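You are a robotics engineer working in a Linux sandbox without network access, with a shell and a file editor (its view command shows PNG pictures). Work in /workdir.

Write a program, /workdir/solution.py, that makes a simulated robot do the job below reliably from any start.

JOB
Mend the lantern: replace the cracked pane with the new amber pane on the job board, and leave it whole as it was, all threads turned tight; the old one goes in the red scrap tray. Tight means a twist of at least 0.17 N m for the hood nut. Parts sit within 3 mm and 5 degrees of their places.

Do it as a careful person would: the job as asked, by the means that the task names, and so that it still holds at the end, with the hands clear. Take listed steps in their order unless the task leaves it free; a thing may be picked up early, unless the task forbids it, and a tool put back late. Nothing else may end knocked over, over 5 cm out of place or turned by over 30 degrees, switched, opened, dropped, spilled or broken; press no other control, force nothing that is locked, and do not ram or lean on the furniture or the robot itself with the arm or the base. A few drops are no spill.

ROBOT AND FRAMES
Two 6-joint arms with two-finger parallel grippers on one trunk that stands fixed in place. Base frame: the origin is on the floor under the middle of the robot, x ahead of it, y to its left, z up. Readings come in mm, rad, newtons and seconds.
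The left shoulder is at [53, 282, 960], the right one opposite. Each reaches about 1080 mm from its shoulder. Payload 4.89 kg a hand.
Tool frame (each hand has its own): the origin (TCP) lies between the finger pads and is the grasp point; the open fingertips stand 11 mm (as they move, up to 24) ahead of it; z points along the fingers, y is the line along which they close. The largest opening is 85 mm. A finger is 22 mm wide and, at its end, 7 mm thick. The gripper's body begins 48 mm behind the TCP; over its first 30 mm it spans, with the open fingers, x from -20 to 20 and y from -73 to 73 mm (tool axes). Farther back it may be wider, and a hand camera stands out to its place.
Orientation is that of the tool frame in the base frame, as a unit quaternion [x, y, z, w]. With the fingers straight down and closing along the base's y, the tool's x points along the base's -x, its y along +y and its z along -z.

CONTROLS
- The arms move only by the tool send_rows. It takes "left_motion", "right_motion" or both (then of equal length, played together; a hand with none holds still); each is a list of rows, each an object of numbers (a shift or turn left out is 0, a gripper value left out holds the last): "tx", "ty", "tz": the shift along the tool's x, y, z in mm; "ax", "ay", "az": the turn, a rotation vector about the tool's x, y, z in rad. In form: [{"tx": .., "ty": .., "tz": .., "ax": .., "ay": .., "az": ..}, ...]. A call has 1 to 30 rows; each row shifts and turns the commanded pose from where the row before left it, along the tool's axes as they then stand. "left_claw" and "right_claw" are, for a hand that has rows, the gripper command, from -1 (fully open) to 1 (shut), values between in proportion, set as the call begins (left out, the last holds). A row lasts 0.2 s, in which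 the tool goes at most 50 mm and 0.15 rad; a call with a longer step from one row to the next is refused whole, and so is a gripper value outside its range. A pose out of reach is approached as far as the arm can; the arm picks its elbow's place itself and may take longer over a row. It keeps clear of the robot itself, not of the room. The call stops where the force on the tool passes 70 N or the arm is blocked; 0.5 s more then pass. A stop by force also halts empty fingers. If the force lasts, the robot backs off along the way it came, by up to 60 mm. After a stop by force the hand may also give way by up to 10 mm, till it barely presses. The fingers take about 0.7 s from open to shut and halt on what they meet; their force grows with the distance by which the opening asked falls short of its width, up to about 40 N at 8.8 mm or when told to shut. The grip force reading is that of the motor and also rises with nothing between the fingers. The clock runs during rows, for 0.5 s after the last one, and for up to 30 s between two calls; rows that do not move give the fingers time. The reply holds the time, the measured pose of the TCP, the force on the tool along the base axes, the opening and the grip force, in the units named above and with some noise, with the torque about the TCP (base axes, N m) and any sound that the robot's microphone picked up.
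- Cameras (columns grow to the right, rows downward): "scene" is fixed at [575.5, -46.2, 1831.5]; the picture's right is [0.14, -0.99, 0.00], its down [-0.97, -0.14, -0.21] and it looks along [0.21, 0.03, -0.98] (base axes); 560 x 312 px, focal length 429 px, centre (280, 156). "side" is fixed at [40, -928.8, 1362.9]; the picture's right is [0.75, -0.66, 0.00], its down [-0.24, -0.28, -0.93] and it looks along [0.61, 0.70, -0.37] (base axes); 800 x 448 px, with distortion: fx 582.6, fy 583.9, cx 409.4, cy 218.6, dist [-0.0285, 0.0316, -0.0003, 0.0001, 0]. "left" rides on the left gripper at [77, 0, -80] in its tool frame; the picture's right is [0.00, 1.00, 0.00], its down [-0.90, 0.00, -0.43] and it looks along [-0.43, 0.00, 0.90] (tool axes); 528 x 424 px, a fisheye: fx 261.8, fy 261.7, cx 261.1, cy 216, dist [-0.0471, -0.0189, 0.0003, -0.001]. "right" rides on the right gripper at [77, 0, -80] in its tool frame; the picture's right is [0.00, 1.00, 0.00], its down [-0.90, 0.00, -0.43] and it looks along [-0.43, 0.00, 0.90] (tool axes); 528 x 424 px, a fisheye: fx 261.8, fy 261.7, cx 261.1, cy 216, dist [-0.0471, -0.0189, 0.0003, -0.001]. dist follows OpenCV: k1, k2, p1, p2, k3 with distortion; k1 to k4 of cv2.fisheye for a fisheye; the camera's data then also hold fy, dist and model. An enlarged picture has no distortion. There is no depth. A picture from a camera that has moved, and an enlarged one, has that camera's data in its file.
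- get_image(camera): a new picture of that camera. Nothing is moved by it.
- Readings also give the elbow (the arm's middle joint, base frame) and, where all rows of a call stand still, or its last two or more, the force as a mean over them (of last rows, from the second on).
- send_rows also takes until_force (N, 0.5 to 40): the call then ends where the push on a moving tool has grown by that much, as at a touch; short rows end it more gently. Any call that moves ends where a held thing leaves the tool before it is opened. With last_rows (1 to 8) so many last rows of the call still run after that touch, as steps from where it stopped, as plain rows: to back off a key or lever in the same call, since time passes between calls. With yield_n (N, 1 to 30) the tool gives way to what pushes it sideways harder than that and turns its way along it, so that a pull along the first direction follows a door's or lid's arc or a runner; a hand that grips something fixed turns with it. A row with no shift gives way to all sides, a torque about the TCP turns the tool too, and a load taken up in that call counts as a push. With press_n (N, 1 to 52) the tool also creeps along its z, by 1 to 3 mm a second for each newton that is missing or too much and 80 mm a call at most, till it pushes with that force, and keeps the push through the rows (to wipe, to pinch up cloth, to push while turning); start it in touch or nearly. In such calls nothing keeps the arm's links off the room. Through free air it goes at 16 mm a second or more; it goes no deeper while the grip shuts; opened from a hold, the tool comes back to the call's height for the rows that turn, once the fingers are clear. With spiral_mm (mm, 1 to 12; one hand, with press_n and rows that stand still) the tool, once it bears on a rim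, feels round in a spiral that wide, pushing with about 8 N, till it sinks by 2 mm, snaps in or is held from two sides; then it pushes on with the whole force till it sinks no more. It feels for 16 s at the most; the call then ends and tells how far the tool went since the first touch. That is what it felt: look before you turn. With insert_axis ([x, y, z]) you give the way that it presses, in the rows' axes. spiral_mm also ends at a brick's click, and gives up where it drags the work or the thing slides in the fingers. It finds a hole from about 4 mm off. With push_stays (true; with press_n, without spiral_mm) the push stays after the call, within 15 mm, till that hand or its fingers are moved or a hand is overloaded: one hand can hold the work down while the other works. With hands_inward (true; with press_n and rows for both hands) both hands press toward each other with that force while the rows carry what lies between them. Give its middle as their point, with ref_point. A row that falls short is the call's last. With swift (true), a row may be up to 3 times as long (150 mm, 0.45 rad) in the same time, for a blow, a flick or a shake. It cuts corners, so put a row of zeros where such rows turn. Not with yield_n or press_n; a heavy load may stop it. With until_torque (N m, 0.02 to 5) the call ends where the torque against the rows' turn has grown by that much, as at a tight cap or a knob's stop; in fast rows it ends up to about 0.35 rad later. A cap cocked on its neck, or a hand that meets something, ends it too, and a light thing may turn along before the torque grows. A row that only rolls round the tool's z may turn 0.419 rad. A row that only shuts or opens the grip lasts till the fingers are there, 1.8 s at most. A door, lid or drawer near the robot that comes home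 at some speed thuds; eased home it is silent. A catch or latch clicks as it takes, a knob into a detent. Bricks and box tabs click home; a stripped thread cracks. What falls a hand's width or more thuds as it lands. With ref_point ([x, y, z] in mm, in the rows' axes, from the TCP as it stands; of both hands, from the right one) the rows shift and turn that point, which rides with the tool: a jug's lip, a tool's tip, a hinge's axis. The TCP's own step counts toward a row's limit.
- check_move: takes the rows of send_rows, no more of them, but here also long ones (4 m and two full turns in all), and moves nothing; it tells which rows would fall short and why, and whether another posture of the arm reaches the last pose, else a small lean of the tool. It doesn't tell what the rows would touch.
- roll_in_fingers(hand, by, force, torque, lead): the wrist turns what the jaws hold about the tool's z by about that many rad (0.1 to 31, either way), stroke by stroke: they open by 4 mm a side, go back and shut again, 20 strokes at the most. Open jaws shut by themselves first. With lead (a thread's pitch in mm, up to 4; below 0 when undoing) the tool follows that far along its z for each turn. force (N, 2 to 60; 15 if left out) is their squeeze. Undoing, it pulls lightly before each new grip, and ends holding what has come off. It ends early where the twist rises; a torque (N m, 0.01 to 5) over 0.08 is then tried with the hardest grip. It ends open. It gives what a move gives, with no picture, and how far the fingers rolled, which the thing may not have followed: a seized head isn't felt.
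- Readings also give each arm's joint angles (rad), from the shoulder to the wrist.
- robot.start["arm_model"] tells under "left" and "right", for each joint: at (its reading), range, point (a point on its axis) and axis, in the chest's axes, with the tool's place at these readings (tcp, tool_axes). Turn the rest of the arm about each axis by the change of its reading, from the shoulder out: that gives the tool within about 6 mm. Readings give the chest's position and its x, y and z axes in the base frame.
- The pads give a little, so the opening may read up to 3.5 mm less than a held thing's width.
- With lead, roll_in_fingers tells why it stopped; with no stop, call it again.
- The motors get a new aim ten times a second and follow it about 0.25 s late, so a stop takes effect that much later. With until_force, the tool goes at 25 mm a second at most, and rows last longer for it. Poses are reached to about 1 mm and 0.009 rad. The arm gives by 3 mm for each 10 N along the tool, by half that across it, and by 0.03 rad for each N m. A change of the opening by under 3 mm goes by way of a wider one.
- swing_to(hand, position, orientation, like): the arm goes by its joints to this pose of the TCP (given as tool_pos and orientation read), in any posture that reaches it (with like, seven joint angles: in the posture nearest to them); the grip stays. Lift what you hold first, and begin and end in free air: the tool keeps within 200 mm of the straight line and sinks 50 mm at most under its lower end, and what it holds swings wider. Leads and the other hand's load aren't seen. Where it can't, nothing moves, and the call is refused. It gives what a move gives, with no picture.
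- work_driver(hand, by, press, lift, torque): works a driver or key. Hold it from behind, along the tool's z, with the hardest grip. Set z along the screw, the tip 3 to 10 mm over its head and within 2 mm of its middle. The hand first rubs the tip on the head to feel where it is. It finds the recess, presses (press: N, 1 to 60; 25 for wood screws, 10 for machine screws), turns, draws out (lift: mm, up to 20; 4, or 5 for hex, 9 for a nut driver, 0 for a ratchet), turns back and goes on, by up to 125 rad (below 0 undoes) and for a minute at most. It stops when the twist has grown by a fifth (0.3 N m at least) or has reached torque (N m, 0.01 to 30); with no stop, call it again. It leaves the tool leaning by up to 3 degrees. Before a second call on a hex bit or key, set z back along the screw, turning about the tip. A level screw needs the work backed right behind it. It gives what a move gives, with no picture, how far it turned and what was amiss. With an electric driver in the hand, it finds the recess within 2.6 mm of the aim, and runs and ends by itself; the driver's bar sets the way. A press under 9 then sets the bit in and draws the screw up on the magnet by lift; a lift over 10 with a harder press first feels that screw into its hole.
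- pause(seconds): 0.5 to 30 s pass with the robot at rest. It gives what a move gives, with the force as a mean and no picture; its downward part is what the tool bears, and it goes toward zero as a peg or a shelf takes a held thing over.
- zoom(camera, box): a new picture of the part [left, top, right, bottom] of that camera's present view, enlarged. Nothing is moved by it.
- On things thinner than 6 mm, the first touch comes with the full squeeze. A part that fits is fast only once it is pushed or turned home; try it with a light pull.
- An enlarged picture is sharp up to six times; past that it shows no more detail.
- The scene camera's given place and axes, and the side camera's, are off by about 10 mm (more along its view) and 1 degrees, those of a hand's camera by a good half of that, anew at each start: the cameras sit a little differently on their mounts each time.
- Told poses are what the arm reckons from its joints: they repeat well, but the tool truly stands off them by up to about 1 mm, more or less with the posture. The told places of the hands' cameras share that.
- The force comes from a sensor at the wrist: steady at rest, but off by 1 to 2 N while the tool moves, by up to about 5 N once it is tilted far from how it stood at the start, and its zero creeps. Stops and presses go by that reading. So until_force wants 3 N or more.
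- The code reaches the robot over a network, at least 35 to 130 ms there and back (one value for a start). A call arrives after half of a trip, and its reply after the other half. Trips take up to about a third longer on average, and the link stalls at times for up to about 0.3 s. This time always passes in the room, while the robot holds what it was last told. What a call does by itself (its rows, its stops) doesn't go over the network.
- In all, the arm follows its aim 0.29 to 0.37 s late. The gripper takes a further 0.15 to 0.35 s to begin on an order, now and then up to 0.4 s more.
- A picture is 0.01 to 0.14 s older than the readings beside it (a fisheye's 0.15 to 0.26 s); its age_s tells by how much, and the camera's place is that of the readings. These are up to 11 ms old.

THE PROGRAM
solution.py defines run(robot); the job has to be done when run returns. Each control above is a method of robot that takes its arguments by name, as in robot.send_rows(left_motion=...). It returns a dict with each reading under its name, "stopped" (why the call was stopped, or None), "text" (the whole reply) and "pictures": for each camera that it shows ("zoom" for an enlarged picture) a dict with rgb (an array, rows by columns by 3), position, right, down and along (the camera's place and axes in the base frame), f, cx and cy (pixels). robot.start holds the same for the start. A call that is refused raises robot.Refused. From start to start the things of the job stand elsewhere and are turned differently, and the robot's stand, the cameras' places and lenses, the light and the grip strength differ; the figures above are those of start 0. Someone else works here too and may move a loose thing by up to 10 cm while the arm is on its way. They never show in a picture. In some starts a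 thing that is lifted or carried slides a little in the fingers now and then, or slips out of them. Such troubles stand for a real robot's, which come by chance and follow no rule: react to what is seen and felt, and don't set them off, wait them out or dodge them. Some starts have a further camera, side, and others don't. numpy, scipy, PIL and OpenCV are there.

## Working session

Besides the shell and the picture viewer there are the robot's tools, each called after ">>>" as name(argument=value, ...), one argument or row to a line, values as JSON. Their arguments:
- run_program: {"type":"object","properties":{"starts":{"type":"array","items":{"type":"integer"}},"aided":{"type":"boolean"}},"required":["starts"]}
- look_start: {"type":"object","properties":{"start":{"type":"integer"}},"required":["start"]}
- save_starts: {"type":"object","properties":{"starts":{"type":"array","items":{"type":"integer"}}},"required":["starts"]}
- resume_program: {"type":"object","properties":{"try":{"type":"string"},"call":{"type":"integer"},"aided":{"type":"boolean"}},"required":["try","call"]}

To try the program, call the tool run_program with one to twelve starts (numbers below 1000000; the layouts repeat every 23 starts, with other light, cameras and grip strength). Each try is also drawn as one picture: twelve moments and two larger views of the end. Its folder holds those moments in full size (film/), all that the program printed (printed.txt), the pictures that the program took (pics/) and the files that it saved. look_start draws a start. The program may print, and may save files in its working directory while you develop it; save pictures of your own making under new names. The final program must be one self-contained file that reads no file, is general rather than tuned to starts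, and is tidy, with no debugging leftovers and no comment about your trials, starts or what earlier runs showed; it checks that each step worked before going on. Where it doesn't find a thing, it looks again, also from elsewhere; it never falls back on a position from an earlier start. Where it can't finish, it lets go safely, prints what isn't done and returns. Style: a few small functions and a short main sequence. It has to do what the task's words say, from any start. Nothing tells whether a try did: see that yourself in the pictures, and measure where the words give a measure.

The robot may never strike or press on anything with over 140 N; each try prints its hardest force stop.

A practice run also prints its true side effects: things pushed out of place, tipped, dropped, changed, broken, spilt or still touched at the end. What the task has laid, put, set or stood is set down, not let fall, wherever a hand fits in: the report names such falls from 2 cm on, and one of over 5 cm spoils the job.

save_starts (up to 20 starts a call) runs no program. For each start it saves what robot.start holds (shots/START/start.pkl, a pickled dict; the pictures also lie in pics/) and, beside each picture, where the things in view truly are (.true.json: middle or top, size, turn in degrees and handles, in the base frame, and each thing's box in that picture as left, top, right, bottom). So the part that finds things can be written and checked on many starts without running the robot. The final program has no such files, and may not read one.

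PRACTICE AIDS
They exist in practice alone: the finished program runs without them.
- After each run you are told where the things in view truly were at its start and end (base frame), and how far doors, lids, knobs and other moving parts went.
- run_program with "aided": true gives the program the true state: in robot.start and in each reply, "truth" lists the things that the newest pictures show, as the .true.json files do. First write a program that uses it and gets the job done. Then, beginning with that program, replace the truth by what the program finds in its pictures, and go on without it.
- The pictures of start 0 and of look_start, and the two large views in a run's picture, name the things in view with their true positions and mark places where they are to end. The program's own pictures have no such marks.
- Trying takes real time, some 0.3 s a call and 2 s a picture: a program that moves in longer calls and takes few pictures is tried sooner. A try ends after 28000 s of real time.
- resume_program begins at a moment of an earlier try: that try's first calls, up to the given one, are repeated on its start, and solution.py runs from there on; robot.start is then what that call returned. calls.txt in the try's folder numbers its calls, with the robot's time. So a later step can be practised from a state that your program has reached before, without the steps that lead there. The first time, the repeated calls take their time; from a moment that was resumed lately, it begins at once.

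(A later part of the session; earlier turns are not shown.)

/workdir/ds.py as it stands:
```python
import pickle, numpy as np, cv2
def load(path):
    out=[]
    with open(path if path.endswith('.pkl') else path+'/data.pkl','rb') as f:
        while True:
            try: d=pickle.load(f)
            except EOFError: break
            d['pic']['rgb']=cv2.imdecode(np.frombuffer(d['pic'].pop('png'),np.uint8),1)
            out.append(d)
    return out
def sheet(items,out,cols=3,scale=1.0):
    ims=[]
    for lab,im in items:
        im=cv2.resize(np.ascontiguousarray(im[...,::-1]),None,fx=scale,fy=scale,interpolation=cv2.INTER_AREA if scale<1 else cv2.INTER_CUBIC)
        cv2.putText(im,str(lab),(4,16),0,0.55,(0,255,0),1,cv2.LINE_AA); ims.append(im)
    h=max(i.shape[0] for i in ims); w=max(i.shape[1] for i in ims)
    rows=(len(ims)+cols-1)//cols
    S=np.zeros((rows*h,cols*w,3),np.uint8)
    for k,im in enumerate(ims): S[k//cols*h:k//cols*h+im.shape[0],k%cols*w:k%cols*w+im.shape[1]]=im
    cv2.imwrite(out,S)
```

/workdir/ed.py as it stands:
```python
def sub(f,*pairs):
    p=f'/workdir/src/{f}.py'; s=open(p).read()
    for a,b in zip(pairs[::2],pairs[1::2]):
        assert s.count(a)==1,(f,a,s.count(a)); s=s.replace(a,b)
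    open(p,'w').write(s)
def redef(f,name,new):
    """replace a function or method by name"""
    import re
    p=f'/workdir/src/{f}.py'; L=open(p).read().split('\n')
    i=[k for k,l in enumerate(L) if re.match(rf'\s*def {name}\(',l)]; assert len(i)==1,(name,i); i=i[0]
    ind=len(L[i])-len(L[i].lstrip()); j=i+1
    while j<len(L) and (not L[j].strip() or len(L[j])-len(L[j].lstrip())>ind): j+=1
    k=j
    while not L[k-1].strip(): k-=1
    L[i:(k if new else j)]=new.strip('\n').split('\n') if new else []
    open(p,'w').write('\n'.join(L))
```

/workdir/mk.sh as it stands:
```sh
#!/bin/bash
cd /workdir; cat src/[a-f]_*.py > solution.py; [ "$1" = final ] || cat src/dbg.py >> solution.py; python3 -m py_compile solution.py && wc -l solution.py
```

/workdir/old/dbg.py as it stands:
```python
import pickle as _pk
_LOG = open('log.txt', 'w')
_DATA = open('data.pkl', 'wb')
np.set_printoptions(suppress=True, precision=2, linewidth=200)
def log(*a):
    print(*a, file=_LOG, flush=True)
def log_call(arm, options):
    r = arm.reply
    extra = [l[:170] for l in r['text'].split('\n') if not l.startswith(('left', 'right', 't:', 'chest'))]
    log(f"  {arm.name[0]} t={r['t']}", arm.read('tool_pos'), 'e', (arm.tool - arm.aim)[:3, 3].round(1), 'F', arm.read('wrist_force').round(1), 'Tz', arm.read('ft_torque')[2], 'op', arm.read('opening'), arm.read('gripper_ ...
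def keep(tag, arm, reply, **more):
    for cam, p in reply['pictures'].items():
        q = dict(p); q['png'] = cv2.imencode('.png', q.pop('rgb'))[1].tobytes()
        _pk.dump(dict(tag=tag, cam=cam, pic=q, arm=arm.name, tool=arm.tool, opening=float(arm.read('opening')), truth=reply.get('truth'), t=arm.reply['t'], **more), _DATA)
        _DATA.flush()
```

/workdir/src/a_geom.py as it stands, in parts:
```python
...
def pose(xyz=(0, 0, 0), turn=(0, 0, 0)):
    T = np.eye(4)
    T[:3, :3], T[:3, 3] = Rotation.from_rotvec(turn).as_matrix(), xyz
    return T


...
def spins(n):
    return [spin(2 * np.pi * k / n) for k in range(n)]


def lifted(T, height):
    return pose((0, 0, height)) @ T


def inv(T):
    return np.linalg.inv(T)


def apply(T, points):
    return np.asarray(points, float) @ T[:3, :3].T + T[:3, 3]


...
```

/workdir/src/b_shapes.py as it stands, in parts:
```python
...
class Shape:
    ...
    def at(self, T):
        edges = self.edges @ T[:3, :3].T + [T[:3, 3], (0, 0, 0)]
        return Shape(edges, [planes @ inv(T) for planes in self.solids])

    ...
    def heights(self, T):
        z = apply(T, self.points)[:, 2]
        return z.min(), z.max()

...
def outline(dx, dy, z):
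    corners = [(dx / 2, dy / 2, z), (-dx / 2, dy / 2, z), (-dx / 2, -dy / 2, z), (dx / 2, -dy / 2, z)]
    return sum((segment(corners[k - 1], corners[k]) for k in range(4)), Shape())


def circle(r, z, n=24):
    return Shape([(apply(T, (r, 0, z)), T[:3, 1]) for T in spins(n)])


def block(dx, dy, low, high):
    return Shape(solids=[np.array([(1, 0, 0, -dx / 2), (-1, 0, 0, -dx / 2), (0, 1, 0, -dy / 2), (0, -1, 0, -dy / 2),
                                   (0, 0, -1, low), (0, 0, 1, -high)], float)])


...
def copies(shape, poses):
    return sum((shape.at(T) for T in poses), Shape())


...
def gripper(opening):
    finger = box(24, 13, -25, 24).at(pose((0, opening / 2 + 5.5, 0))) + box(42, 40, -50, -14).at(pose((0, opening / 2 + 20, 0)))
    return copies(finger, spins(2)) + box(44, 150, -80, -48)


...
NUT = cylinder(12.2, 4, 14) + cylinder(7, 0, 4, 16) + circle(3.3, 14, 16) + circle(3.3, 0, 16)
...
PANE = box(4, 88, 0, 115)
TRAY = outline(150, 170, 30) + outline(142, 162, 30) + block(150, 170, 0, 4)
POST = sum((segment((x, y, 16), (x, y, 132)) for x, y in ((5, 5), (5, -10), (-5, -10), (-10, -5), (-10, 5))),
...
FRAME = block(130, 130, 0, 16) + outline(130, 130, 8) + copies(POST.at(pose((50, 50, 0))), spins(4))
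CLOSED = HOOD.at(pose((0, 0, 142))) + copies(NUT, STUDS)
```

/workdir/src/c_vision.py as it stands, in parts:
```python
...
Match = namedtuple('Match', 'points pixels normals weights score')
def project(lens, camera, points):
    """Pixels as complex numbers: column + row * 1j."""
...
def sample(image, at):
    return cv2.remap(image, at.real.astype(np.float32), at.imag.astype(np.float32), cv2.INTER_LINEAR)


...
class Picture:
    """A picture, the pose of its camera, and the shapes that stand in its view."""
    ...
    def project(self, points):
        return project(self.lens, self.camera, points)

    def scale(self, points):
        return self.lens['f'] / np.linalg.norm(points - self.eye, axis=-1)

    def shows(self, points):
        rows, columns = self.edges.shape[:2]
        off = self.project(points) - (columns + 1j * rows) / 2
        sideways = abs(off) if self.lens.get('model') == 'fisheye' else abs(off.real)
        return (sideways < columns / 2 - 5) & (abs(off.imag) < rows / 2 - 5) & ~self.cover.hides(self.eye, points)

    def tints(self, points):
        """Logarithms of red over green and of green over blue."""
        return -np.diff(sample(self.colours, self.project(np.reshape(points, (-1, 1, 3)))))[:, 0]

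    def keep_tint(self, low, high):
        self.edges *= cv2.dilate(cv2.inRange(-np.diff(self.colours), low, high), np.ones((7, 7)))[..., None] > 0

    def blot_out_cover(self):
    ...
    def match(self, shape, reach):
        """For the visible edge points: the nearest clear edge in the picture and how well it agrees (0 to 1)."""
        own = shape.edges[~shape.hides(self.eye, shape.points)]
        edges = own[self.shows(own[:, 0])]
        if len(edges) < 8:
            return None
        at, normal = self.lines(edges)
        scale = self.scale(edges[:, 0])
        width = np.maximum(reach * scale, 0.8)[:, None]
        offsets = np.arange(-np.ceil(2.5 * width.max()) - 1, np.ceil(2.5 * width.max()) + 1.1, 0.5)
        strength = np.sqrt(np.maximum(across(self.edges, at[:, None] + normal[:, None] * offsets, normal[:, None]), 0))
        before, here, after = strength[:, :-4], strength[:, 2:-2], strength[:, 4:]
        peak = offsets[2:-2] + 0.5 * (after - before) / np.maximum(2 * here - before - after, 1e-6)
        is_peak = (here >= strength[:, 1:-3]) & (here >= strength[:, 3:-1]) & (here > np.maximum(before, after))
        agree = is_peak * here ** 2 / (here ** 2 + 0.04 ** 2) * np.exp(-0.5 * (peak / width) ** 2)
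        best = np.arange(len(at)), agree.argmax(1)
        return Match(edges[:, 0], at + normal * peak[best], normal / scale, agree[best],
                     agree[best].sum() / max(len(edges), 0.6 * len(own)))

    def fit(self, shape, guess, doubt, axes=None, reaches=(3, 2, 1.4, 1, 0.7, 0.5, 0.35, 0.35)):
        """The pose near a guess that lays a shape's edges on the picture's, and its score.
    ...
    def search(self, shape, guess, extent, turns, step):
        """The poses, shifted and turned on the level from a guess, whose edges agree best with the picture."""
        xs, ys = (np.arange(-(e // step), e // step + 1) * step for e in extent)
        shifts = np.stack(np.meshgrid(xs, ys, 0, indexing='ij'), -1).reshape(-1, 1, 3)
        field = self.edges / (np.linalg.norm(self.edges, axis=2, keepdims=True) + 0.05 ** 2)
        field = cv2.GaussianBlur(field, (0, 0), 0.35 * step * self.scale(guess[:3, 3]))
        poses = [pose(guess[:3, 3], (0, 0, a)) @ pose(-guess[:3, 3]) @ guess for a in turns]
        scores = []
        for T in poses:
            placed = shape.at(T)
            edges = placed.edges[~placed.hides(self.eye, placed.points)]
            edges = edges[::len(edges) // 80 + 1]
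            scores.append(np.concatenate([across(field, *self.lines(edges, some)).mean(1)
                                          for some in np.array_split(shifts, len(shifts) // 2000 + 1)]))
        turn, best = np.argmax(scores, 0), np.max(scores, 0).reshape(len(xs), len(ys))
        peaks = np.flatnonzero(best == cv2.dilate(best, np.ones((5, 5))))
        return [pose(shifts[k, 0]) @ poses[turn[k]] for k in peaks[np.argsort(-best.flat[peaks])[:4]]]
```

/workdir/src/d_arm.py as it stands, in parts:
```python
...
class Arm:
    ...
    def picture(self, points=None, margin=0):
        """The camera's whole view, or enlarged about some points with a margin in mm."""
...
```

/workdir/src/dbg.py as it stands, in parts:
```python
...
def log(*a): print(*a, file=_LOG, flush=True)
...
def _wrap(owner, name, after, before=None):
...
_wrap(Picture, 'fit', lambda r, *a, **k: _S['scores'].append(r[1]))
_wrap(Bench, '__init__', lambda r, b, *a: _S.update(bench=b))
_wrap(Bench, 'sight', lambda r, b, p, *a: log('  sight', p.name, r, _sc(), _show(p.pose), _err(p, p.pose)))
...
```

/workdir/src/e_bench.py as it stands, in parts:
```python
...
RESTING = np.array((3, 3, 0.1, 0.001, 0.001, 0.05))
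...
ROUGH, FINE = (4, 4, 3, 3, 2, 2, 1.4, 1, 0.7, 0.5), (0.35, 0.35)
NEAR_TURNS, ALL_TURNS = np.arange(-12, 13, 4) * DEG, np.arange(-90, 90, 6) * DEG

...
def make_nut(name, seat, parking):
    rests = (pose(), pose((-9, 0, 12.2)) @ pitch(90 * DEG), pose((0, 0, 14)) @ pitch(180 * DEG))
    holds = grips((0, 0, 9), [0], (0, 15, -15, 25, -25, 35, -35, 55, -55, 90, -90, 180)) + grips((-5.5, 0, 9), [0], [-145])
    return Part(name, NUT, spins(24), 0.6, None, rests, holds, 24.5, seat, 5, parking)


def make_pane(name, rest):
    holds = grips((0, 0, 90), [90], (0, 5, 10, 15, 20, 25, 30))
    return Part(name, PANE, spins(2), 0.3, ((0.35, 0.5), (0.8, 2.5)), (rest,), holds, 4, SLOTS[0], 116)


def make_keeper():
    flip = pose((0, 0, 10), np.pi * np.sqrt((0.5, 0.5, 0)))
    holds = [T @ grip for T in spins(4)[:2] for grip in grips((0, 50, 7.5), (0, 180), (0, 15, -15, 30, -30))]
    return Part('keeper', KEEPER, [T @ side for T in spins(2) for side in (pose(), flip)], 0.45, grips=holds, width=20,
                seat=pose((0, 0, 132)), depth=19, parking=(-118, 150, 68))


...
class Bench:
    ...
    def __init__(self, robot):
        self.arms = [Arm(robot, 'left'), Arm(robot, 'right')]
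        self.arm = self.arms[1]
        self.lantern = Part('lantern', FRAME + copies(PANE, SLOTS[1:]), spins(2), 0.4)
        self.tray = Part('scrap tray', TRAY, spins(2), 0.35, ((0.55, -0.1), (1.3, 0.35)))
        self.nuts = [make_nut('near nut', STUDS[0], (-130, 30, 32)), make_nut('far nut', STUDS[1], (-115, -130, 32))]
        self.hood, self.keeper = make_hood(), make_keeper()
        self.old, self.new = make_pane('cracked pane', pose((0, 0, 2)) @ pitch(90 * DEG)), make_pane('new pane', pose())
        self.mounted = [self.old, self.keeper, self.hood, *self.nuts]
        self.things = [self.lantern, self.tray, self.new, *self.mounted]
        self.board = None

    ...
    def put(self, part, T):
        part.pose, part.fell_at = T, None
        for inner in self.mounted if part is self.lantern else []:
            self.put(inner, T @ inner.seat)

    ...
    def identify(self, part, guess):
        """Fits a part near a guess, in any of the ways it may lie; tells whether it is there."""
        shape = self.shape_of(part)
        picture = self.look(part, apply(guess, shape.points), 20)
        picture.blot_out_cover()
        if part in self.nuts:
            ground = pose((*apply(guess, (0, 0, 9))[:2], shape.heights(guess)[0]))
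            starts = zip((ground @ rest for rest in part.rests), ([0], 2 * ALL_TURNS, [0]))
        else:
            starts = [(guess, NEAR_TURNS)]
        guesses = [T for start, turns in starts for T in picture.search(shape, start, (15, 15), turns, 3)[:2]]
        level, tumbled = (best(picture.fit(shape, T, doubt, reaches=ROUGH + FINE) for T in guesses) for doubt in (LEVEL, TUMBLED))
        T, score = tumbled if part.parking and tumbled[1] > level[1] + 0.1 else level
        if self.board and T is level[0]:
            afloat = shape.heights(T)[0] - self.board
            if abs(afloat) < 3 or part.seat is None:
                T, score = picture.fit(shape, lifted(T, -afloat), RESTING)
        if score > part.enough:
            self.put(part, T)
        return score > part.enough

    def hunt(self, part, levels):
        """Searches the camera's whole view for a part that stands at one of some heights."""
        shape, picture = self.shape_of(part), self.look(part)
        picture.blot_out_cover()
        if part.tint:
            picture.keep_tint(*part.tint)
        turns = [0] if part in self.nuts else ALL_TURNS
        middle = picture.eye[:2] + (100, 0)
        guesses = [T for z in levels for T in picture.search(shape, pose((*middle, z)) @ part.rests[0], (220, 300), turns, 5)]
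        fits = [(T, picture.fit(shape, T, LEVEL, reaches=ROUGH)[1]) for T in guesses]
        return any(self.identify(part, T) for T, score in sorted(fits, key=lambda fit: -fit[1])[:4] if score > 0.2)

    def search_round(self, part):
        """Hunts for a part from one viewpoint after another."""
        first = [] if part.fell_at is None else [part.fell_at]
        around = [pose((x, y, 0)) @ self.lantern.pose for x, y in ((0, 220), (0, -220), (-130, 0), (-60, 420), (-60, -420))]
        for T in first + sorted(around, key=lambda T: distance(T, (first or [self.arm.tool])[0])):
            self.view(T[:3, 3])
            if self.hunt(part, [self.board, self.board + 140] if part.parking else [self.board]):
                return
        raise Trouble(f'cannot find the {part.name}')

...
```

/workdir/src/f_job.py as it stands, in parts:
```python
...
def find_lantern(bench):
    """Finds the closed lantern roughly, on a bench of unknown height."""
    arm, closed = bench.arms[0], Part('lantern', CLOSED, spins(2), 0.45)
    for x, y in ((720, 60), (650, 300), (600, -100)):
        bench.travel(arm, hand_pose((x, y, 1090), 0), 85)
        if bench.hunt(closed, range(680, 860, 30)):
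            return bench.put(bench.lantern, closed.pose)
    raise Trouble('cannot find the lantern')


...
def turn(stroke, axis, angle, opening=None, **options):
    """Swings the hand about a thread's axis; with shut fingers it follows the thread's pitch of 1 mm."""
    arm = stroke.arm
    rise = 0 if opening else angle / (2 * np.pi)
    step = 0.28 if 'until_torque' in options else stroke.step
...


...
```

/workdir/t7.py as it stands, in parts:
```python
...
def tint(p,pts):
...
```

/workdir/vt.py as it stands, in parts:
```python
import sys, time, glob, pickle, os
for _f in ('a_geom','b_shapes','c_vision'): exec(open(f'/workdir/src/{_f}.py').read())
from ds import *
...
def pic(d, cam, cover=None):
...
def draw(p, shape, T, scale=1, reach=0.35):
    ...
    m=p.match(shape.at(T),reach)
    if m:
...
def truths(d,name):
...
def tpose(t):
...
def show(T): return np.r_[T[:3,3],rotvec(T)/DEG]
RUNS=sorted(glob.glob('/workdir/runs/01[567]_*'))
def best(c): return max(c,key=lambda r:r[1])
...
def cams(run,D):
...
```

```bash
cd /workdir; mkdir -p v; cat > u1.py <<'E'
from vt import *
D=load('runs/018_start1')
ims=[]
for n in (18,19,10,20):
    d=D[n-1]; p=Picture(d['pic'],d['tool']@d['camera'],gripper(round(d['opening'])).at(d['tool']))
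    if n in(18,19): sh,T=TRAY,pose((845,-290,755))
    elif n==10: sh,T=PANE,pose((865,200,755))
    else: sh,T=FRAME+CLOSED,pose((825,0,755))
    print(d['pic']['rgb'].shape)
    im=draw(p,sh,T); ims.append((n,cv2.resize(im,None,fx=560/im.shape[1],fy=560/im.shape[1])))
sheet(ims,'v/a.png',2)
print([t for t in D[18]['truth']])
E
python3 u1.py; ls runs/018_start17/film runs/018_start17/pics | head -30
```

```text
(424, 528, 3)
(528, 528, 3)
(528, 528, 3)
(528, 528, 3)
[{'name': 'amber pane', 'centre': [865.0, 200.0, 812.0], 'size': [88.0, 4.0, 115.0], 'yaw': -90.0, 'tilt': 0, 'foot_top_z': [755.0, 870.0]}, {'name': 'amber pane', 'centre': [825.0, -50.0, 828.0], 'size': [88.0, 4.0, 115.0], 'yaw': 0.0, 'tilt': 0, 'foot_top_z': [771.0, 886.0]}, {'name': 'brass keeper', 'centre': [825.0, 0.0, 892.0], 'size': [120.0, 120.0, 10.0], 'yaw': -90.0, 'tilt': 0, 'foot_top_z': [887.0, 897.0]}, {'name': 'lantern hood', 'centre': [825.0, 0.0, 923.0], 'size': [132.0, 132.0, 53.0], 'yaw': -90.0, 'tilt': 0, 'foot_top_z': [897.0, 950.0]}, {'name': 'hood nut', 'centre': [775.0, 50.0, 908.0], 'size': [25.0, 25.0, 14.0], 'yaw': -90.0, 'tilt': 0, 'foot_top_z': [901.0, 915.0]}, {'name': 'hood nut', 'centre': [875.0, -50.0, 908.0], 'size': [25.0, 25.0, 14.0], 'yaw': -90.0, 'tilt': 0, 'foot_top_z': [901.0, 915.0]}, {'name': 'cracked pane', 'centre': [775.0, 0.0, 828.0], 'size': [88.0, 4.0, 115.0], 'yaw': -90.0, 'tilt': 0, 'foot_top_z': [771.0, 886.0]}, {'name': 'red scrap tray', 'top': [845.0, -290.0, 759.0], 'size': [160.0, 140.0], 'yaw': -90.0}, {'name': 'scrap tray', 'centre': [845.0, -290.0, 770.0], 'size': [170.0, 150.0, 30.0], 'yaw': -90.0, 'tilt': 0, 'foot_top_z': [755.0, 785.0]}, {'name': 'lantern frame', 'centre': [824.0, 0.0, 830.0], 'size': [130.0, 132.0, 151.0], 'yaw': -90.0, 'tilt':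 0, 'foot_top_z': [755.0, 906.0]}, {'name': 'job board', 'centre': [795.0, 0.0, 755.0], 'size': [840.0, 330.0, 31.0], 'yaw': -90.0, 'tilt': 0, 'foot_top_z': [740.0, 771.0]}, {'name': 'lantern leaflet', 'centre': [1117.0, -276.0, 873.0], 'size': [420.0, 193.0, 265.0], 'yaw': -95.0, 'tilt': 0, 'foot_top_z': [740.0, 1005.0]}]
runs/018_start17/film:
00_0s.png
01_56s.png
02_83s.png
03_130s.png
04_185s.png
05_235s.png
06_338s.png
07_422s.png
08_588s.png
09_811s.png
10_900s.png
11_1044s.png

runs/018_start17/pics:
000_left.json
000_left.png
000_right.json
000_right.png
000_scene.json
000_scene.png
000_side.json
000_side.png
004_left.json
004_left.png
005_zoom.json
005_zoom.png
008_zoom.json
008_zoom.png
010_zoom.json
```

View /workdir/v/a.png

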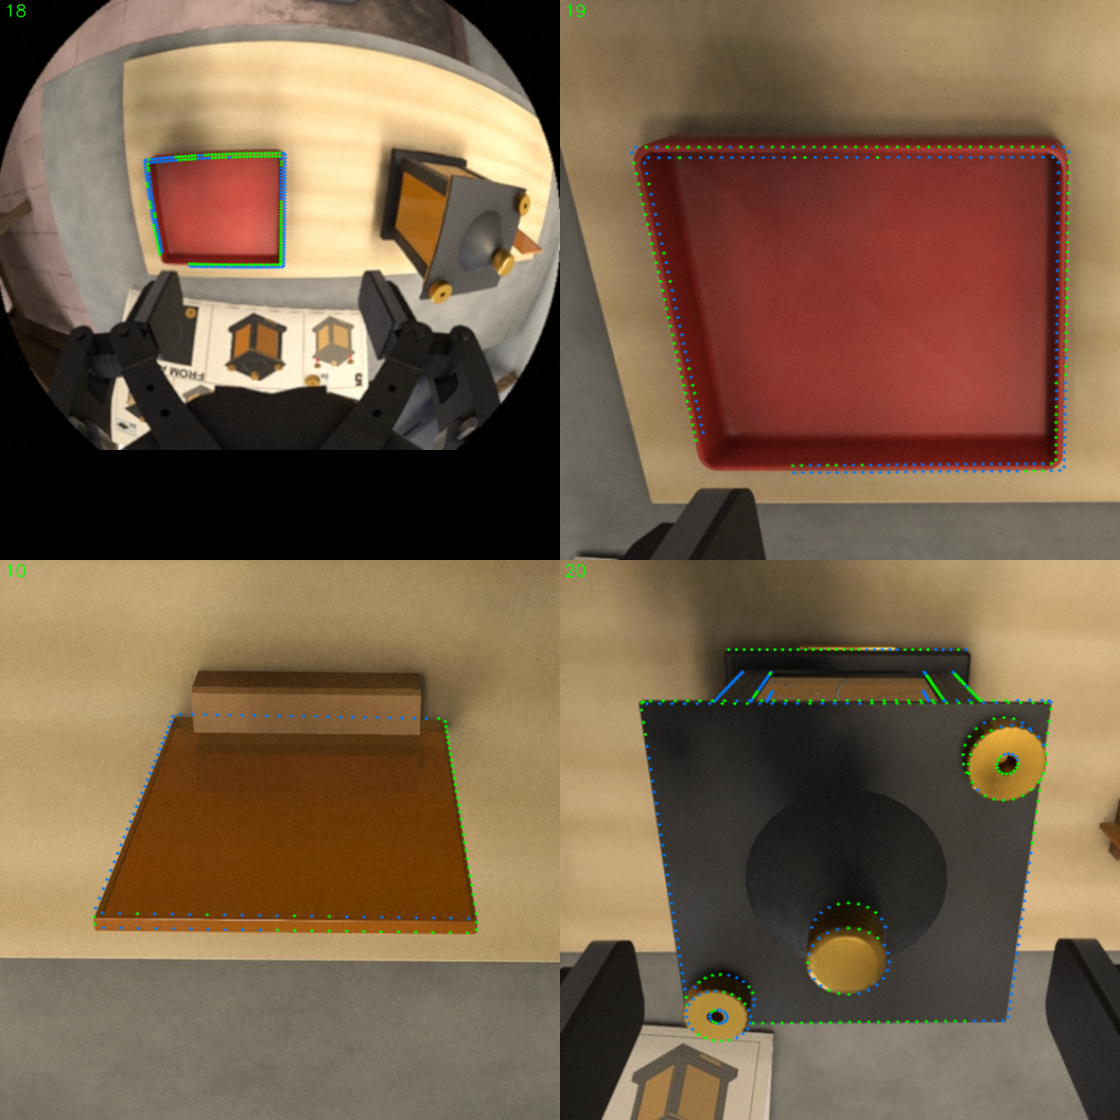

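View /workdir/runs/018_start17/film.png

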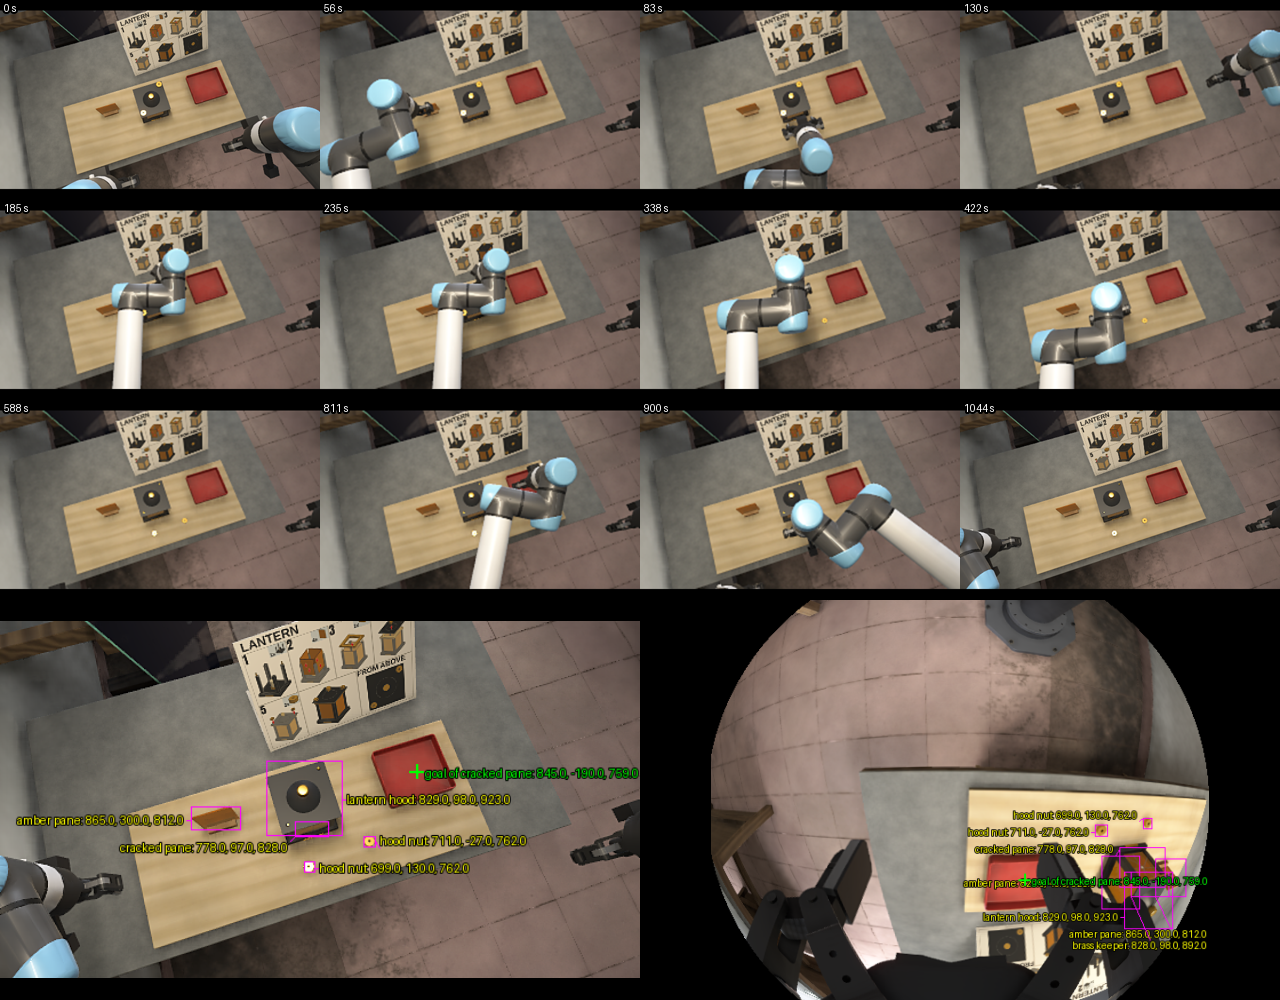

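```bash
cd /workdir; grep -v '^    [lr] ' runs/018_start7/log.txt | grep -v '(hunt' | cut -c1-200 | sed -n '/park near nut/,/park hood/p'; grep -v '^    [lr] ' runs/018_start17/log.txt | grep -v '(hunt' | grep 'lantern True' | cut -c1-200
```

```text
== park near nut
  identify lantern False #32 0.69 0.69 0.32 0.18 [826.1 -48.  747.9   0.1  -0.2  -0.5] -> [826.1 -48.  747.9   0.1  -0.2  -0.5] 
  identify lantern False #34 0.62 0.61 0.32 0.29 [828.6 -51.  755.7   0.    0.    0. ] -> [826.1 -48.  747.9   0.1  -0.2  -0.5] 
  identify lantern False #35 0.17 0.14 0.13 0.12 [673.6 119.  755.7   0.    0.  -90. ] -> [826.1 -48.  747.9   0.1  -0.2  -0.5] 
  identify lantern False #36 0.22 0.22 0.18 0.18 [ 673.6 -211.   755.7    0.     0.     0. ] -> [826.1 -48.  747.9   0.1  -0.2  -0.5] 
  identify lantern False #37 0.21 0.14 0.09 0.08 [653.6 254.  755.7   0.    0.  -90. ] -> [826.1 -48.  747.9   0.1  -0.2  -0.5] 
  hunt lantern False #37 0.21 0.14 0.09 0.08
  identify lantern False #39 0.58 0.58 0.38 [826.2 -51.4 755.7   0.    0.    0. ] -> [826.1 -48.  747.9   0.1  -0.2  -0.5] 
  hunt lantern False #39 0.58 0.58 0.38
  identify lantern False #41 0.60 0.60 0.40 0.31 [823.6 -51.2 755.7   0.    0.    0. ] -> [826.1 -48.  747.9   0.1  -0.2  -0.5] 
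  hunt lantern False #41 0.60 0.60 0.40 0.31
  identify lantern True #43 0.44 0.43 0.42 0.40 [696.5 304.6 755.7   0.    0.  -90. ] -> [694.8 308.  747.8   0.1   0.1 -89.6] 
  hunt lantern True #43 0.44 0.43 0.42 0.40
  sight near nut False #44 0.10 [744.4 358.1 893.9   0.1   0.1 -89.6] err [-31.6 359.1  -7.1] tyaw -89.0 tilt 0
  identify near nut True #45 0.64 0.64 0.43 0.38 [744.4 358.1 893.9   0.1   0.1 -89.6] -> [735.3 351.8 905.8 -68.4  68.1  70.2] err [-40.8 359.9  -1.9] tyaw -89.0 tilt 0
  spot near nut 46 [-130.   30.    0.]
  plan near nut None
  plan near nut None
  plan near nut None
  plan near nut None
  plan near nut None
  plan near nut None
TROUBLE no hand can get at the near nut
  identify near nut True #47 0.63 0.56 0.35 0.24 [735.3 351.8 905.8 -68.4  68.1  70.2] -> [716.5 376.9 906.8  70.9  71.2 -67.7] err [-59.4 370.8  -1.6] tyaw -89.0 tilt 0
  spot near nut 48 [-130.   30.    0.]
  plan near nut None
  plan near nut None
  plan near nut None
  plan near nut None
  plan near nut None
  plan near nut None
TROUBLE no hand can get at the near nut
  identify near nut False #49 0.36 0.34 0.15 0.13 [716.5 376.9 906.8  70.9  71.2 -67.7] -> [716.5 376.9 906.8  70.9  71.2 -67.7] 
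  identify near nut True #51 0.62 0.47 0.46 0.45 [575.5 106.3 755.7   0.    0.    0. ] -> [ 578.6   95.   766.2  119.    22.5 -112.7] err [-204.8   92.7 -142.3] tyaw -89.0 tilt 0
  hunt near nut True #51 0.62 0.47 0.46 0.45
== park hood
  identify lantern True #2 0.79 0.78 0.24 0.21 [819.5  94.6 770.    0.    0.    0. ] -> [825.9  97.3 761.7  -0.1  -0.   -0. ] 
  hunt lantern True #2 0.79 0.78 0.24 0.21
  identify lantern True #38 0.57 0.56 0.43 0.28 [827.7 100.5 755.2   0.    0.    0. ] -> [826.4 101.8 747.2  -0.    0.   -0.5] 
  hunt lantern True #38 0.57 0.56 0.43 0.28
  identify lantern True #81 0.58 0.57 0.43 0.27 [828.2  98.3 755.2   0.    0.    0. ] -> [827.8 100.  747.3  -0.1  -0.    0.2] 
  hunt lantern True #81 0.58 0.57 0.43 0.27
  identify lantern True #108 0.49 0.47 0.47 0.44 [696.7 455.8 755.2   0.    0.    0. ] -> [710.  455.9 747.2  -0.   -0.    0.2] 
  hunt lantern True #108 0.49 0.47 0.47 0.44
  identify lantern True #142 0.55 0.52 0.43 [832.3 112.1 755.2   0.    0.   -6. ] -> [829.1  97.6 747.3  -0.1  -0.1   0.5] 
  hunt lantern True #142 0.55 0.52 0.43
```

```bash
cd /workdir; cat > u2.py <<'E'
from vt import *
D=load('runs/018_start7')
ims=[]
for n,name,sh in ((43,'lantern',FRAME+CLOSED),(45,'near nut',NUT),(47,'near nut',NUT),(51,'near nut',NUT)):
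    d=D[n-1]; p=Picture(d['pic'],d['tool']@d['camera'],gripper(round(d['opening'])).at(d['tool']))
    T=D[n]['poses'][name]
    im=draw(p,sh,T); ims.append((n,cv2.resize(im,None,fx=480/im.shape[1],fy=480/im.shape[1])))
sheet(ims,'v/a.png',2)
E
python3 u2.py
```

```text
(no output)
```

View /workdir/v/a.png

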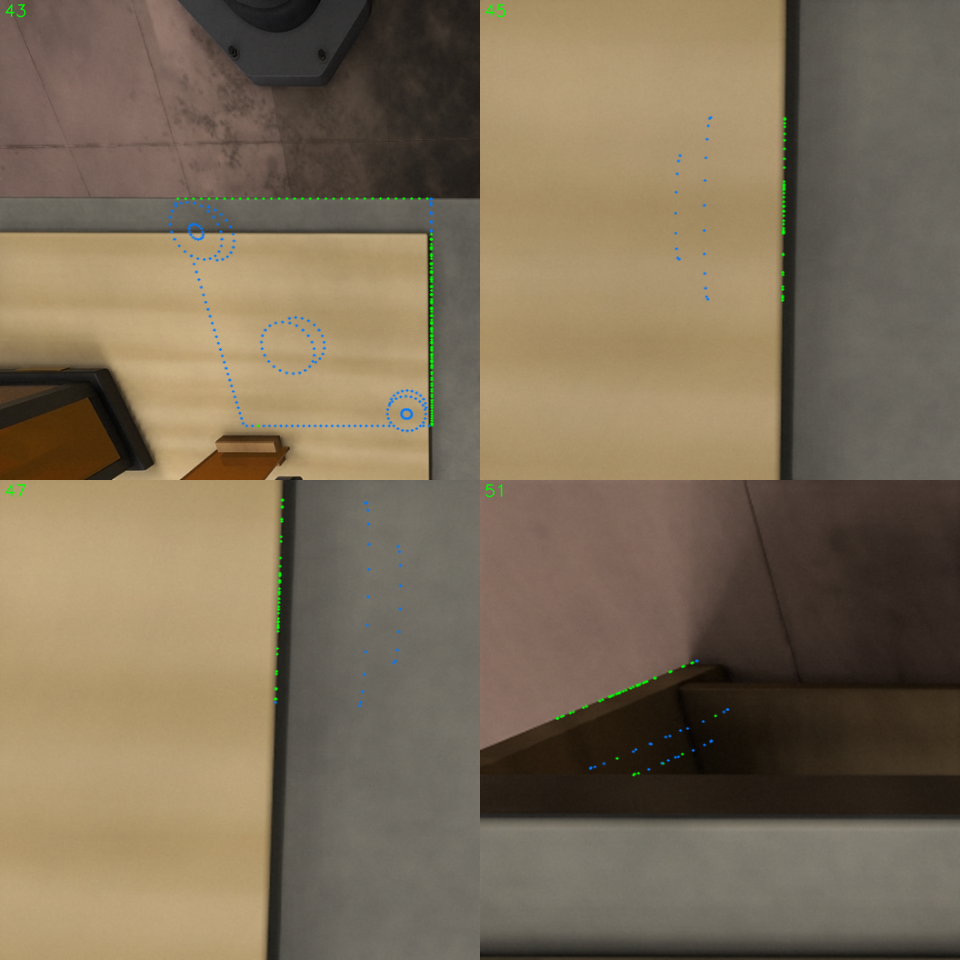

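```bash
cd /workdir; cat > u3.py <<'E'
from vt import *
out={}
for run in RUNS:
    D=load(run); C=cams(run,D)
    for d in D:
        if not d.get('truth'): continue
        p=None
        for name,pts in (('hood nut',circle(8,14,12).points),('brass keeper',outline(100,100,10).points),('lantern hood',outline(100,100,4).points)):
            for t in truths(d,name):
                if t['tilt']: continue
                T=tpose(t)
                if T[2,3]>760 and name!='hood nut': continue
                if p is None: p=pic(d,C[d['arm']][0])
                P=apply(T,pts)
                if not p.shows(P).all() or np.linalg.norm(P[0]-p.eye)>450: continue
                c=sample(p.colours,p.project(P[:,None]))[:,0]
                out.setdefault(name,[]).append((*np.median(p.tints(P),0),np.median(c.mean(1)),T[2,3]))
for k,v in out.items():
    v=np.array(v); print(k,len(v)); print(np.percentile(v,[0,1,5,25,50,75,95,99,100],axis=0).T)
E
time python3 u3.py
```

```text
hood nut 1412
[[ -0.06   0.     0.09   0.21   0.24   0.27   0.3    0.32   0.33]
 [ -0.01   0.01   0.41   0.68   0.77   0.81   0.85   0.88   0.91]
 [  3.64   4.04   4.29   4.72   4.89   5.03   5.27   5.53   5.6 ]
 [755.   755.   755.   755.   755.   901.   947.   963.   965.  ]]
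lantern hood 171
[[ -0.03  -0.03  -0.01   0.02   0.03   0.05   0.09   0.09   0.1 ]
 [  0.     0.01   0.01   0.05   0.06   0.07   0.1    0.11   0.21]
 [  3.97   4.03   4.08   4.22   4.3    4.41   4.55   4.63   5.36]
 [755.   755.   755.   755.   755.   755.   755.   755.   755.  ]]
brass keeper 42
[[  0.04   0.1    0.18   0.23   0.25   0.27   0.31   0.31   0.32]
 [  0.59   0.65   0.75   0.79   0.8    0.82   0.84   0.85   0.86]
 [  4.27   4.29   4.33   4.5    4.64   4.79   4.89   5.28   5.36]
 [755.   755.   755.   755.   755.   755.   755.   755.   755.  ]]
real	0m17.940s
user	0m17.455s
sys	0m0.580s
```

```bash
cd /workdir; cat > e12.py <<'E'
from ed import *
sub('b_shapes', "TRAY = outline(150, 170, 30) + outline(142, 162, 30) + block(150, 170, 0, 4)",
"""TRAY = (outline(150, 170, 28.5) + outline(150, 170, 1) + block(150, 170, 0, 4)
        + copies(block(3, 170, 0, 28.5).at(pose((73.5, 0, 0))) + block(150, 3, 0, 28.5).at(pose((0, 83.5, 0))), spins(2)))""")
sub('c_vision', """        best = np.arange(len(at)), agree.argmax(1)
        return Match(edges[:, 0], at + normal * peak[best], normal / scale, agree[best],
                     agree[best].sum() / max(len(edges), 0.6 * len(own)))
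""", """        nearest = np.arange(len(at)), agree.argmax(1)
        _, cell, crowd = np.unique(np.round(at / (3 * scale.mean())), return_inverse=True, return_counts=True)
        score = np.average(agree[nearest], weights=1 / crowd[cell]) * min(1, len(edges) / (0.6 * len(own)))
        return Match(edges[:, 0], at + normal * peak[nearest], normal / scale, agree[nearest], score)
""",
"""    def keep_tint(self, low, high):
        self.edges *= cv2.dilate(cv2.inRange(-np.diff(self.colours), low, high), np.ones((7, 7)))[..., None] > 0
""", """    def tinted(self, bounds):
        return cv2.inRange(-np.diff(self.colours), *bounds) > 0

    def share_of_tint(self, points, bounds):
        \"\"\"How much of the picture's patch that some points span has a tint.\"\"\"
        at, patch = self.project(points), np.zeros(self.edges.shape[:2], np.uint8)
        cv2.fillConvexPoly(patch, cv2.convexHull(np.column_stack([at.real, at.imag]).astype(np.int32)), 1)
        return (patch & self.tinted(bounds)).sum() / (patch.sum() + 1)

    def keep_tint(self, bounds):
        self.edges *= cv2.dilate(self.tinted(bounds).astype(np.uint8), np.ones((7, 7)))[..., None]
""",
"        turn, best = np.argmax(scores, 0), np.max(scores, 0).reshape(len(xs), len(ys))\n        peaks = np.flatnonzero(best == cv2.dilate(best, np.ones((5, 5))))\n        return [pose(shifts[k, 0]) @ poses[turn[k]] for k in peaks[np.argsort(-best.flat[peaks])[:4]]]",
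"        turn, top = np.argmax(scores, 0), np.max(scores, 0).reshape(len(xs), len(ys))\n        peaks = np.flatnonzero(top == cv2.dilate(top, np.ones((5, 5))))\n        return [pose(shifts[k, 0]) @ poses[turn[k]] for k in peaks[np.argsort(-top.flat[peaks])[:4]]]")
sub('e_bench', "NEAR_TURNS, ALL_TURNS =", "BRASS, AMBER, RED = ((0.05, 0.45), (0.4, 1.3)), ((0.35, 0.5), (0.8, 2.5)), ((0.55, -0.1), (1.3, 0.35))\nNEAR_TURNS, ALL_TURNS =",
"spins(24), 0.6, None, rests", "spins(24), 0.6, BRASS, rests",
"0.3, ((0.35, 0.5), (0.8, 2.5)), (rest,)", "0.3, AMBER, (rest,)",
"0.45, grips=holds, width=20,", "0.45, BRASS, grips=holds, width=20,",
"0.35, ((0.55, -0.1), (1.3, 0.35)))", "0.35, RED)",
"spins(2), 0.4)", "spins(2), 0.45)",
"picture.keep_tint(*part.tint)", "picture.keep_tint(part.tint)",
"afloat = shape.heights(T)[0] - self.board", "afloat = min(T[2, 3], shape.heights(T)[0]) - self.board",
"""                T, score = picture.fit(shape, lifted(T, -afloat), RESTING)
        if score > part.enough:
            self.put(part, T)
        return score > part.enough
""", """                T, score = picture.fit(shape, lifted(T, -afloat), RESTING)
        if score < part.enough or part.tint and picture.share_of_tint(apply(T, shape.points), part.tint) < 0.15:
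            return False
        self.put(part, T)
        return True
""",
"(-60, 420), (-60, -420)", "(-60, 350), (-60, -350)")
sub('dbg', "_wrap(Bench, '__init__'", "_wrap(Picture, 'share_of_tint', lambda r, *a: log('  (tint', round(r, 2)))\n_wrap(Bench, '__init__'")
E
python3 e12.py; cat > u4.py <<'E'
from vt import *
for s in (1,3,7,17):
  D=load(f'runs/018_start{s}')
  for d in D:
    if 'survey' in d['tag'] and 'identify' in d['tag'] and truths(d,'scrap tray') and d['n']>12:
        p=Picture(d['pic'],d['tool']@d['camera'],gripper(round(d['opening'])).at(d['tool']))
        T0=tpose(truths(d,'scrap tray')[0])
        T,sc=p.fit(TRAY,T0,np.array((10,10,15,.002,.002,.1))); T2,sc2=p.fit(TRAY,T0,np.array((3,3,.1,.002,.002,.1)))
        print(s,d['n'],show(inv(T0)@T),round(sc,2),show(inv(T0)@T2),round(sc2,2),p.share_of_tint(apply(T,TRAY.points),((0.55, -0.1), (1.3, 0.35))))
E
python3 u4.py
```

```text
1 17 [ 1.53  0.05  1.25  0.09  0.07 -0.69] 0.52 [ 2.1  -1.2   0.03 -0.05  0.1  -0.77] 0.5 0.8627955242735968
1 19 [-0.13 -0.51  0.6  -0.09  0.11 -0.27] 0.74 [ 0.06 -0.69  0.05 -0.11  0.06 -0.23] 0.71 0.9752130711345778
3 16 [ 1.16 -2.52 -1.91  0.11  0.06  0.02] 0.82 [ 0.14 -0.72 -0.06  0.36  0.01  0.16] 0.79 0.9225770241928337
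3 18 [ 1.29  0.4   0.54 -0.07  0.17  0.5 ] 0.76 [ 1.43  0.29  0.06 -0.1   0.14  0.49] 0.73 0.9725002054062937
7 16 [ 2.53 -3.37 -2.64  0.08 -0.07 -0.04] 0.65 [ 0.9  -1.92  0.02 -0.05 -0.04 -0.11] 0.67 0.9039202840034739
17 16 [ 3.56 -2.95 -2.76  0.06  0.02  0.22] 0.82 [ 1.98  0.11 -0.05  0.29 -0.04  0.34] 0.79 0.8948530823890916
```

```bash
cd /workdir; ./mk.sh; cat > lg.sh <<'E'
#!/bin/bash
# lg.sh run [from] [to]: condensed log
grep -v '^    [lr] ' /workdir/runs/$1/log.txt | grep -v '^  (' | grep -v 'pull False' | cut -c1-${W:-190} | sed -n "/${2:-.}/,/${3:-ZZZ}/p"
E
chmod +x lg.sh
```

```text
1134 solution.py
```

>>> run_program(
  starts=[1,3,7,17],
  aided=true,
)

```text
start 1: the program ran to its end; ended at 632 s after 325 calls; force stops 0; side effects: none; picture: runs/019_start1/film.png
truly, at the start (base frame, mm): amber pane middle [865.0, 200.0, 812.0], turned -90.0 degrees; amber pane middle [825.0, -50.0, 828.0], turned 0.0 degrees; amber pane middle [825.0, 50.0, 828.0], turned 0.0 degrees; brass keeper middle [825.0, 0.0, 892.0], turned -90.0 degrees; lantern hood middle [825.0, 0.0, 923.0], turned -90.0 degrees; hood nut middle [775.0, 50.0, 908.0], turned -90.0 degrees; hood nut middle [875.0, -50.0, 908.0], turned -90.0 degrees; cracked pane middle [775.0, 0.0, 828.0], turned -90.0 degrees; red scrap tray top [845.0, -290.0, 759.0], turned -90.0 degrees
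truly, at the end (base frame, mm): amber pane middle [865.0, 200.0, 812.0], turned -90.0 degrees; amber pane middle [819.0, -57.0, 828.0], turned -7.0 degrees; amber pane middle [875.0, -14.0, 828.0], turned -97.0 degrees; amber pane middle [831.0, 43.0, 828.0], turned -7.0 degrees; brass keeper middle [819.0, 11.0, 892.0], turned -91.0 degrees; lantern hood middle [709.0, 313.0, 781.0], turned -90.0 degrees; hood nut middle [695.0, 30.0, 762.0], turned 174.0 degrees; hood nut middle [711.0, -130.0, 762.0], turned -49.0 degrees; cracked pane middle [776.0, -1.0, 828.0], turned -97.0 degrees; red scrap tray top [845.0, -290.0, 759.0], turned -90.0 degrees; lantern frame middle [825.0, -7.0, 830.0], turned -97.0 degrees; job board middle [795.0, 0.0, 755.0], turned -90.0 degrees; scrap tray middle [845.0, -290.0, 770.0], turned -90.0 degrees
the left hand met something on its way down
the left hand met something on its way down
the left hand met something on its way down
the left hand met something on its way down
the left hand met something on its way down
the left hand met something on its way down
the left hand met something on its way down
the left hand met something on its way down
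the left hand met something on its way down
giving up on the keeper; not done: park keeper, scrap cracked pane, fit_in new pane, fit_in keeper, fit_in hood, screw_on near nut, screw_on far nut
t 632.1 pics 60 cpu 41

start 3: the program ran to its end; ended at 630 s after 318 calls; force stops 0; side effects: none; picture: runs/019_start3/film.png
truly, at the start (base frame, mm): amber pane middle [865.0, 250.0, 812.0], turned -90.0 degrees; amber pane middle [825.0, 0.0, 828.0], turned 0.0 degrees; amber pane middle [825.0, 100.0, 828.0], turned 0.0 degrees; brass keeper middle [825.0, 50.0, 892.0], turned -90.0 degrees; lantern hood middle [825.0, 50.0, 923.0], turned -90.0 degrees; hood nut middle [775.0, 100.0, 908.0], turned -90.0 degrees; hood nut middle [875.0, 0.0, 908.0], turned -90.0 degrees; cracked pane middle [775.0, 50.0, 828.0], turned -90.0 degrees; red scrap tray top [845.0, -240.0, 759.0], turned -90.0 degrees
truly, at the end (base frame, mm): amber pane middle [865.0, 250.0, 812.0], turned -90.0 degrees; amber pane middle [820.0, -5.0, 828.0], turned -9.0 degrees; amber pane middle [876.0, 37.0, 828.0], turned -99.0 degrees; amber pane middle [834.0, 95.0, 828.0], turned -9.0 degrees; brass keeper middle [820.0, 62.0, 892.0], turned -95.0 degrees; lantern hood middle [709.0, 365.0, 781.0], turned -90.0 degrees; hood nut middle [698.0, 80.0, 762.0], turned 177.0 degrees; hood nut middle [711.0, -81.0, 762.0], turned -153.0 degrees; cracked pane middle [778.0, 53.0, 828.0], turned -99.0 degrees; red scrap tray top [845.0, -240.0, 759.0], turned -90.0 degrees; lantern frame middle [827.0, 45.0, 830.0], turned -99.0 degrees; job board middle [795.0, 50.0, 755.0], turned -90.0 degrees; lantern leaflet middle [1106.0, -106.0, 873.0], turned -84.0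 degrees; scrap tray middle [845.0, -240.0, 770.0], turned -90.0 degrees
the left hand met something on its way down
the left hand met something on its way down
the left hand met something on its way down
the left hand met something on its way down
the left hand met something on its way down
the left hand met something on its way down
the left hand met something on its way down
the left hand met something on its way down
the left hand met something on its way down
giving up on the keeper; not done: park keeper, scrap cracked pane, fit_in new pane, fit_in keeper, fit_in hood, screw_on near nut, screw_on far nut
t 630.4 pics 59 cpu 40

start 7: the program ran to its end; ended at 613 s after 320 calls; force stops 0; side effects: none; picture: runs/019_start7/film.png
truly, at the start (base frame, mm): amber pane middle [865.0, 150.0, 812.0], turned -90.0 degrees; amber pane middle [825.0, -100.0, 828.0], turned 0.0 degrees; amber pane middle [825.0, 0.0, 828.0], turned 0.0 degrees; brass keeper middle [825.0, -50.0, 892.0], turned -90.0 degrees; lantern hood middle [825.0, -50.0, 923.0], turned -90.0 degrees; hood nut middle [775.0, 0.0, 908.0], turned -90.0 degrees; hood nut middle [875.0, -100.0, 908.0], turned -90.0 degrees; cracked pane middle [775.0, -50.0, 828.0], turned -90.0 degrees; red scrap tray top [845.0, -340.0, 759.0], turned -90.0 degrees
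truly, at the end (base frame, mm): amber pane middle [865.0, 150.0, 812.0], turned -90.0 degrees; amber pane middle [823.0, -106.0, 828.0], turned -6.0 degrees; amber pane middle [878.0, -62.0, 828.0], turned -96.0 degrees; amber pane middle [833.0, -7.0, 828.0], turned -6.0 degrees; brass keeper middle [821.0, -39.0, 892.0], turned -90.0 degrees; lantern hood middle [707.0, 265.0, 781.0], turned -91.0 degrees; hood nut middle [692.0, -20.0, 762.0], turned -177.0 degrees; hood nut middle [710.0, -172.0, 762.0], turned -44.0 degrees; cracked pane middle [778.0, -51.0, 828.0], turned -96.0 degrees; red scrap tray top [845.0, -340.0, 759.0], turned -90.0 degrees; lantern frame middle [828.0, -57.0, 830.0], turned -96.0 degrees; job board middle [795.0, -50.0, 755.0], turned -90.0 degrees; scrap tray middle [845.0, -340.0, 770.0], turned -90.0 degrees
the left hand met something on its way down
the left hand met something on its way down
the left hand met something on its way down
the left hand met something on its way down
the left hand met something on its way down
the left hand met something on its way down
the left hand met something on its way down
the left hand met something on its way down
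the left hand met something on its way down
giving up on the keeper; not done: park keeper, scrap cracked pane, fit_in new pane, fit_in keeper, fit_in hood, screw_on near nut, screw_on far nut
t 613.1 pics 59 cpu 41

start 17: the program ran to its end; ended at 926 s after 432 calls; force stops 0; side effects: none; picture: runs/019_start17/film.png
truly, at the start (base frame, mm): amber pane middle [865.0, 300.0, 812.0], turned -90.0 degrees; amber pane middle [825.0, 50.0, 828.0], turned 0.0 degrees; amber pane middle [825.0, 150.0, 828.0], turned 0.0 degrees; brass keeper middle [825.0, 100.0, 892.0], turned -90.0 degrees; lantern hood middle [825.0, 100.0, 923.0], turned -90.0 degrees; hood nut middle [775.0, 150.0, 908.0], turned -90.0 degrees; hood nut middle [875.0, 50.0, 908.0], turned -90.0 degrees; cracked pane middle [775.0, 100.0, 828.0], turned -90.0 degrees; red scrap tray top [845.0, -190.0, 759.0], turned -90.0 degrees
truly, at the end (base frame, mm): amber pane middle [865.0, 300.0, 812.0], turned -90.0 degrees; amber pane middle [825.0, 50.0, 828.0], turned 0.0 degrees; amber pane middle [875.0, 100.0, 828.0], turned -90.0 degrees; amber pane middle [825.0, 149.0, 828.0], turned 0.0 degrees; brass keeper middle [761.0, 143.0, 847.0], turned -86.0 degrees; lantern hood middle [707.0, 414.0, 781.0], turned -90.0 degrees; hood nut middle [696.0, 129.0, 762.0], turned -179.0 degrees; hood nut middle [711.0, -31.0, 762.0], turned -37.0 degrees; cracked pane middle [775.0, 100.0, 828.0], turned -90.0 degrees; red scrap tray top [845.0, -190.0, 759.0], turned -90.0 degrees; scrap tray middle [845.0, -190.0, 770.0], turned -90.0 degrees; lantern frame middle [824.0, 100.0, 830.0], turned -90.0 degrees; job board middle [795.0, 100.0, 755.0], turned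 -90.0 degrees
the keeper slipped out of the fingers
cannot find the keeper
cannot find the keeper
cannot find the keeper
cannot find the keeper
cannot find the keeper
cannot find the keeper
cannot find the keeper
cannot find the keeper
giving up on the keeper; not done: park keeper, scrap cracked pane, fit_in new pane, fit_in keeper, fit_in hood, screw_on near nut, screw_on far nut
t 925.7 pics 204 cpu 363
```

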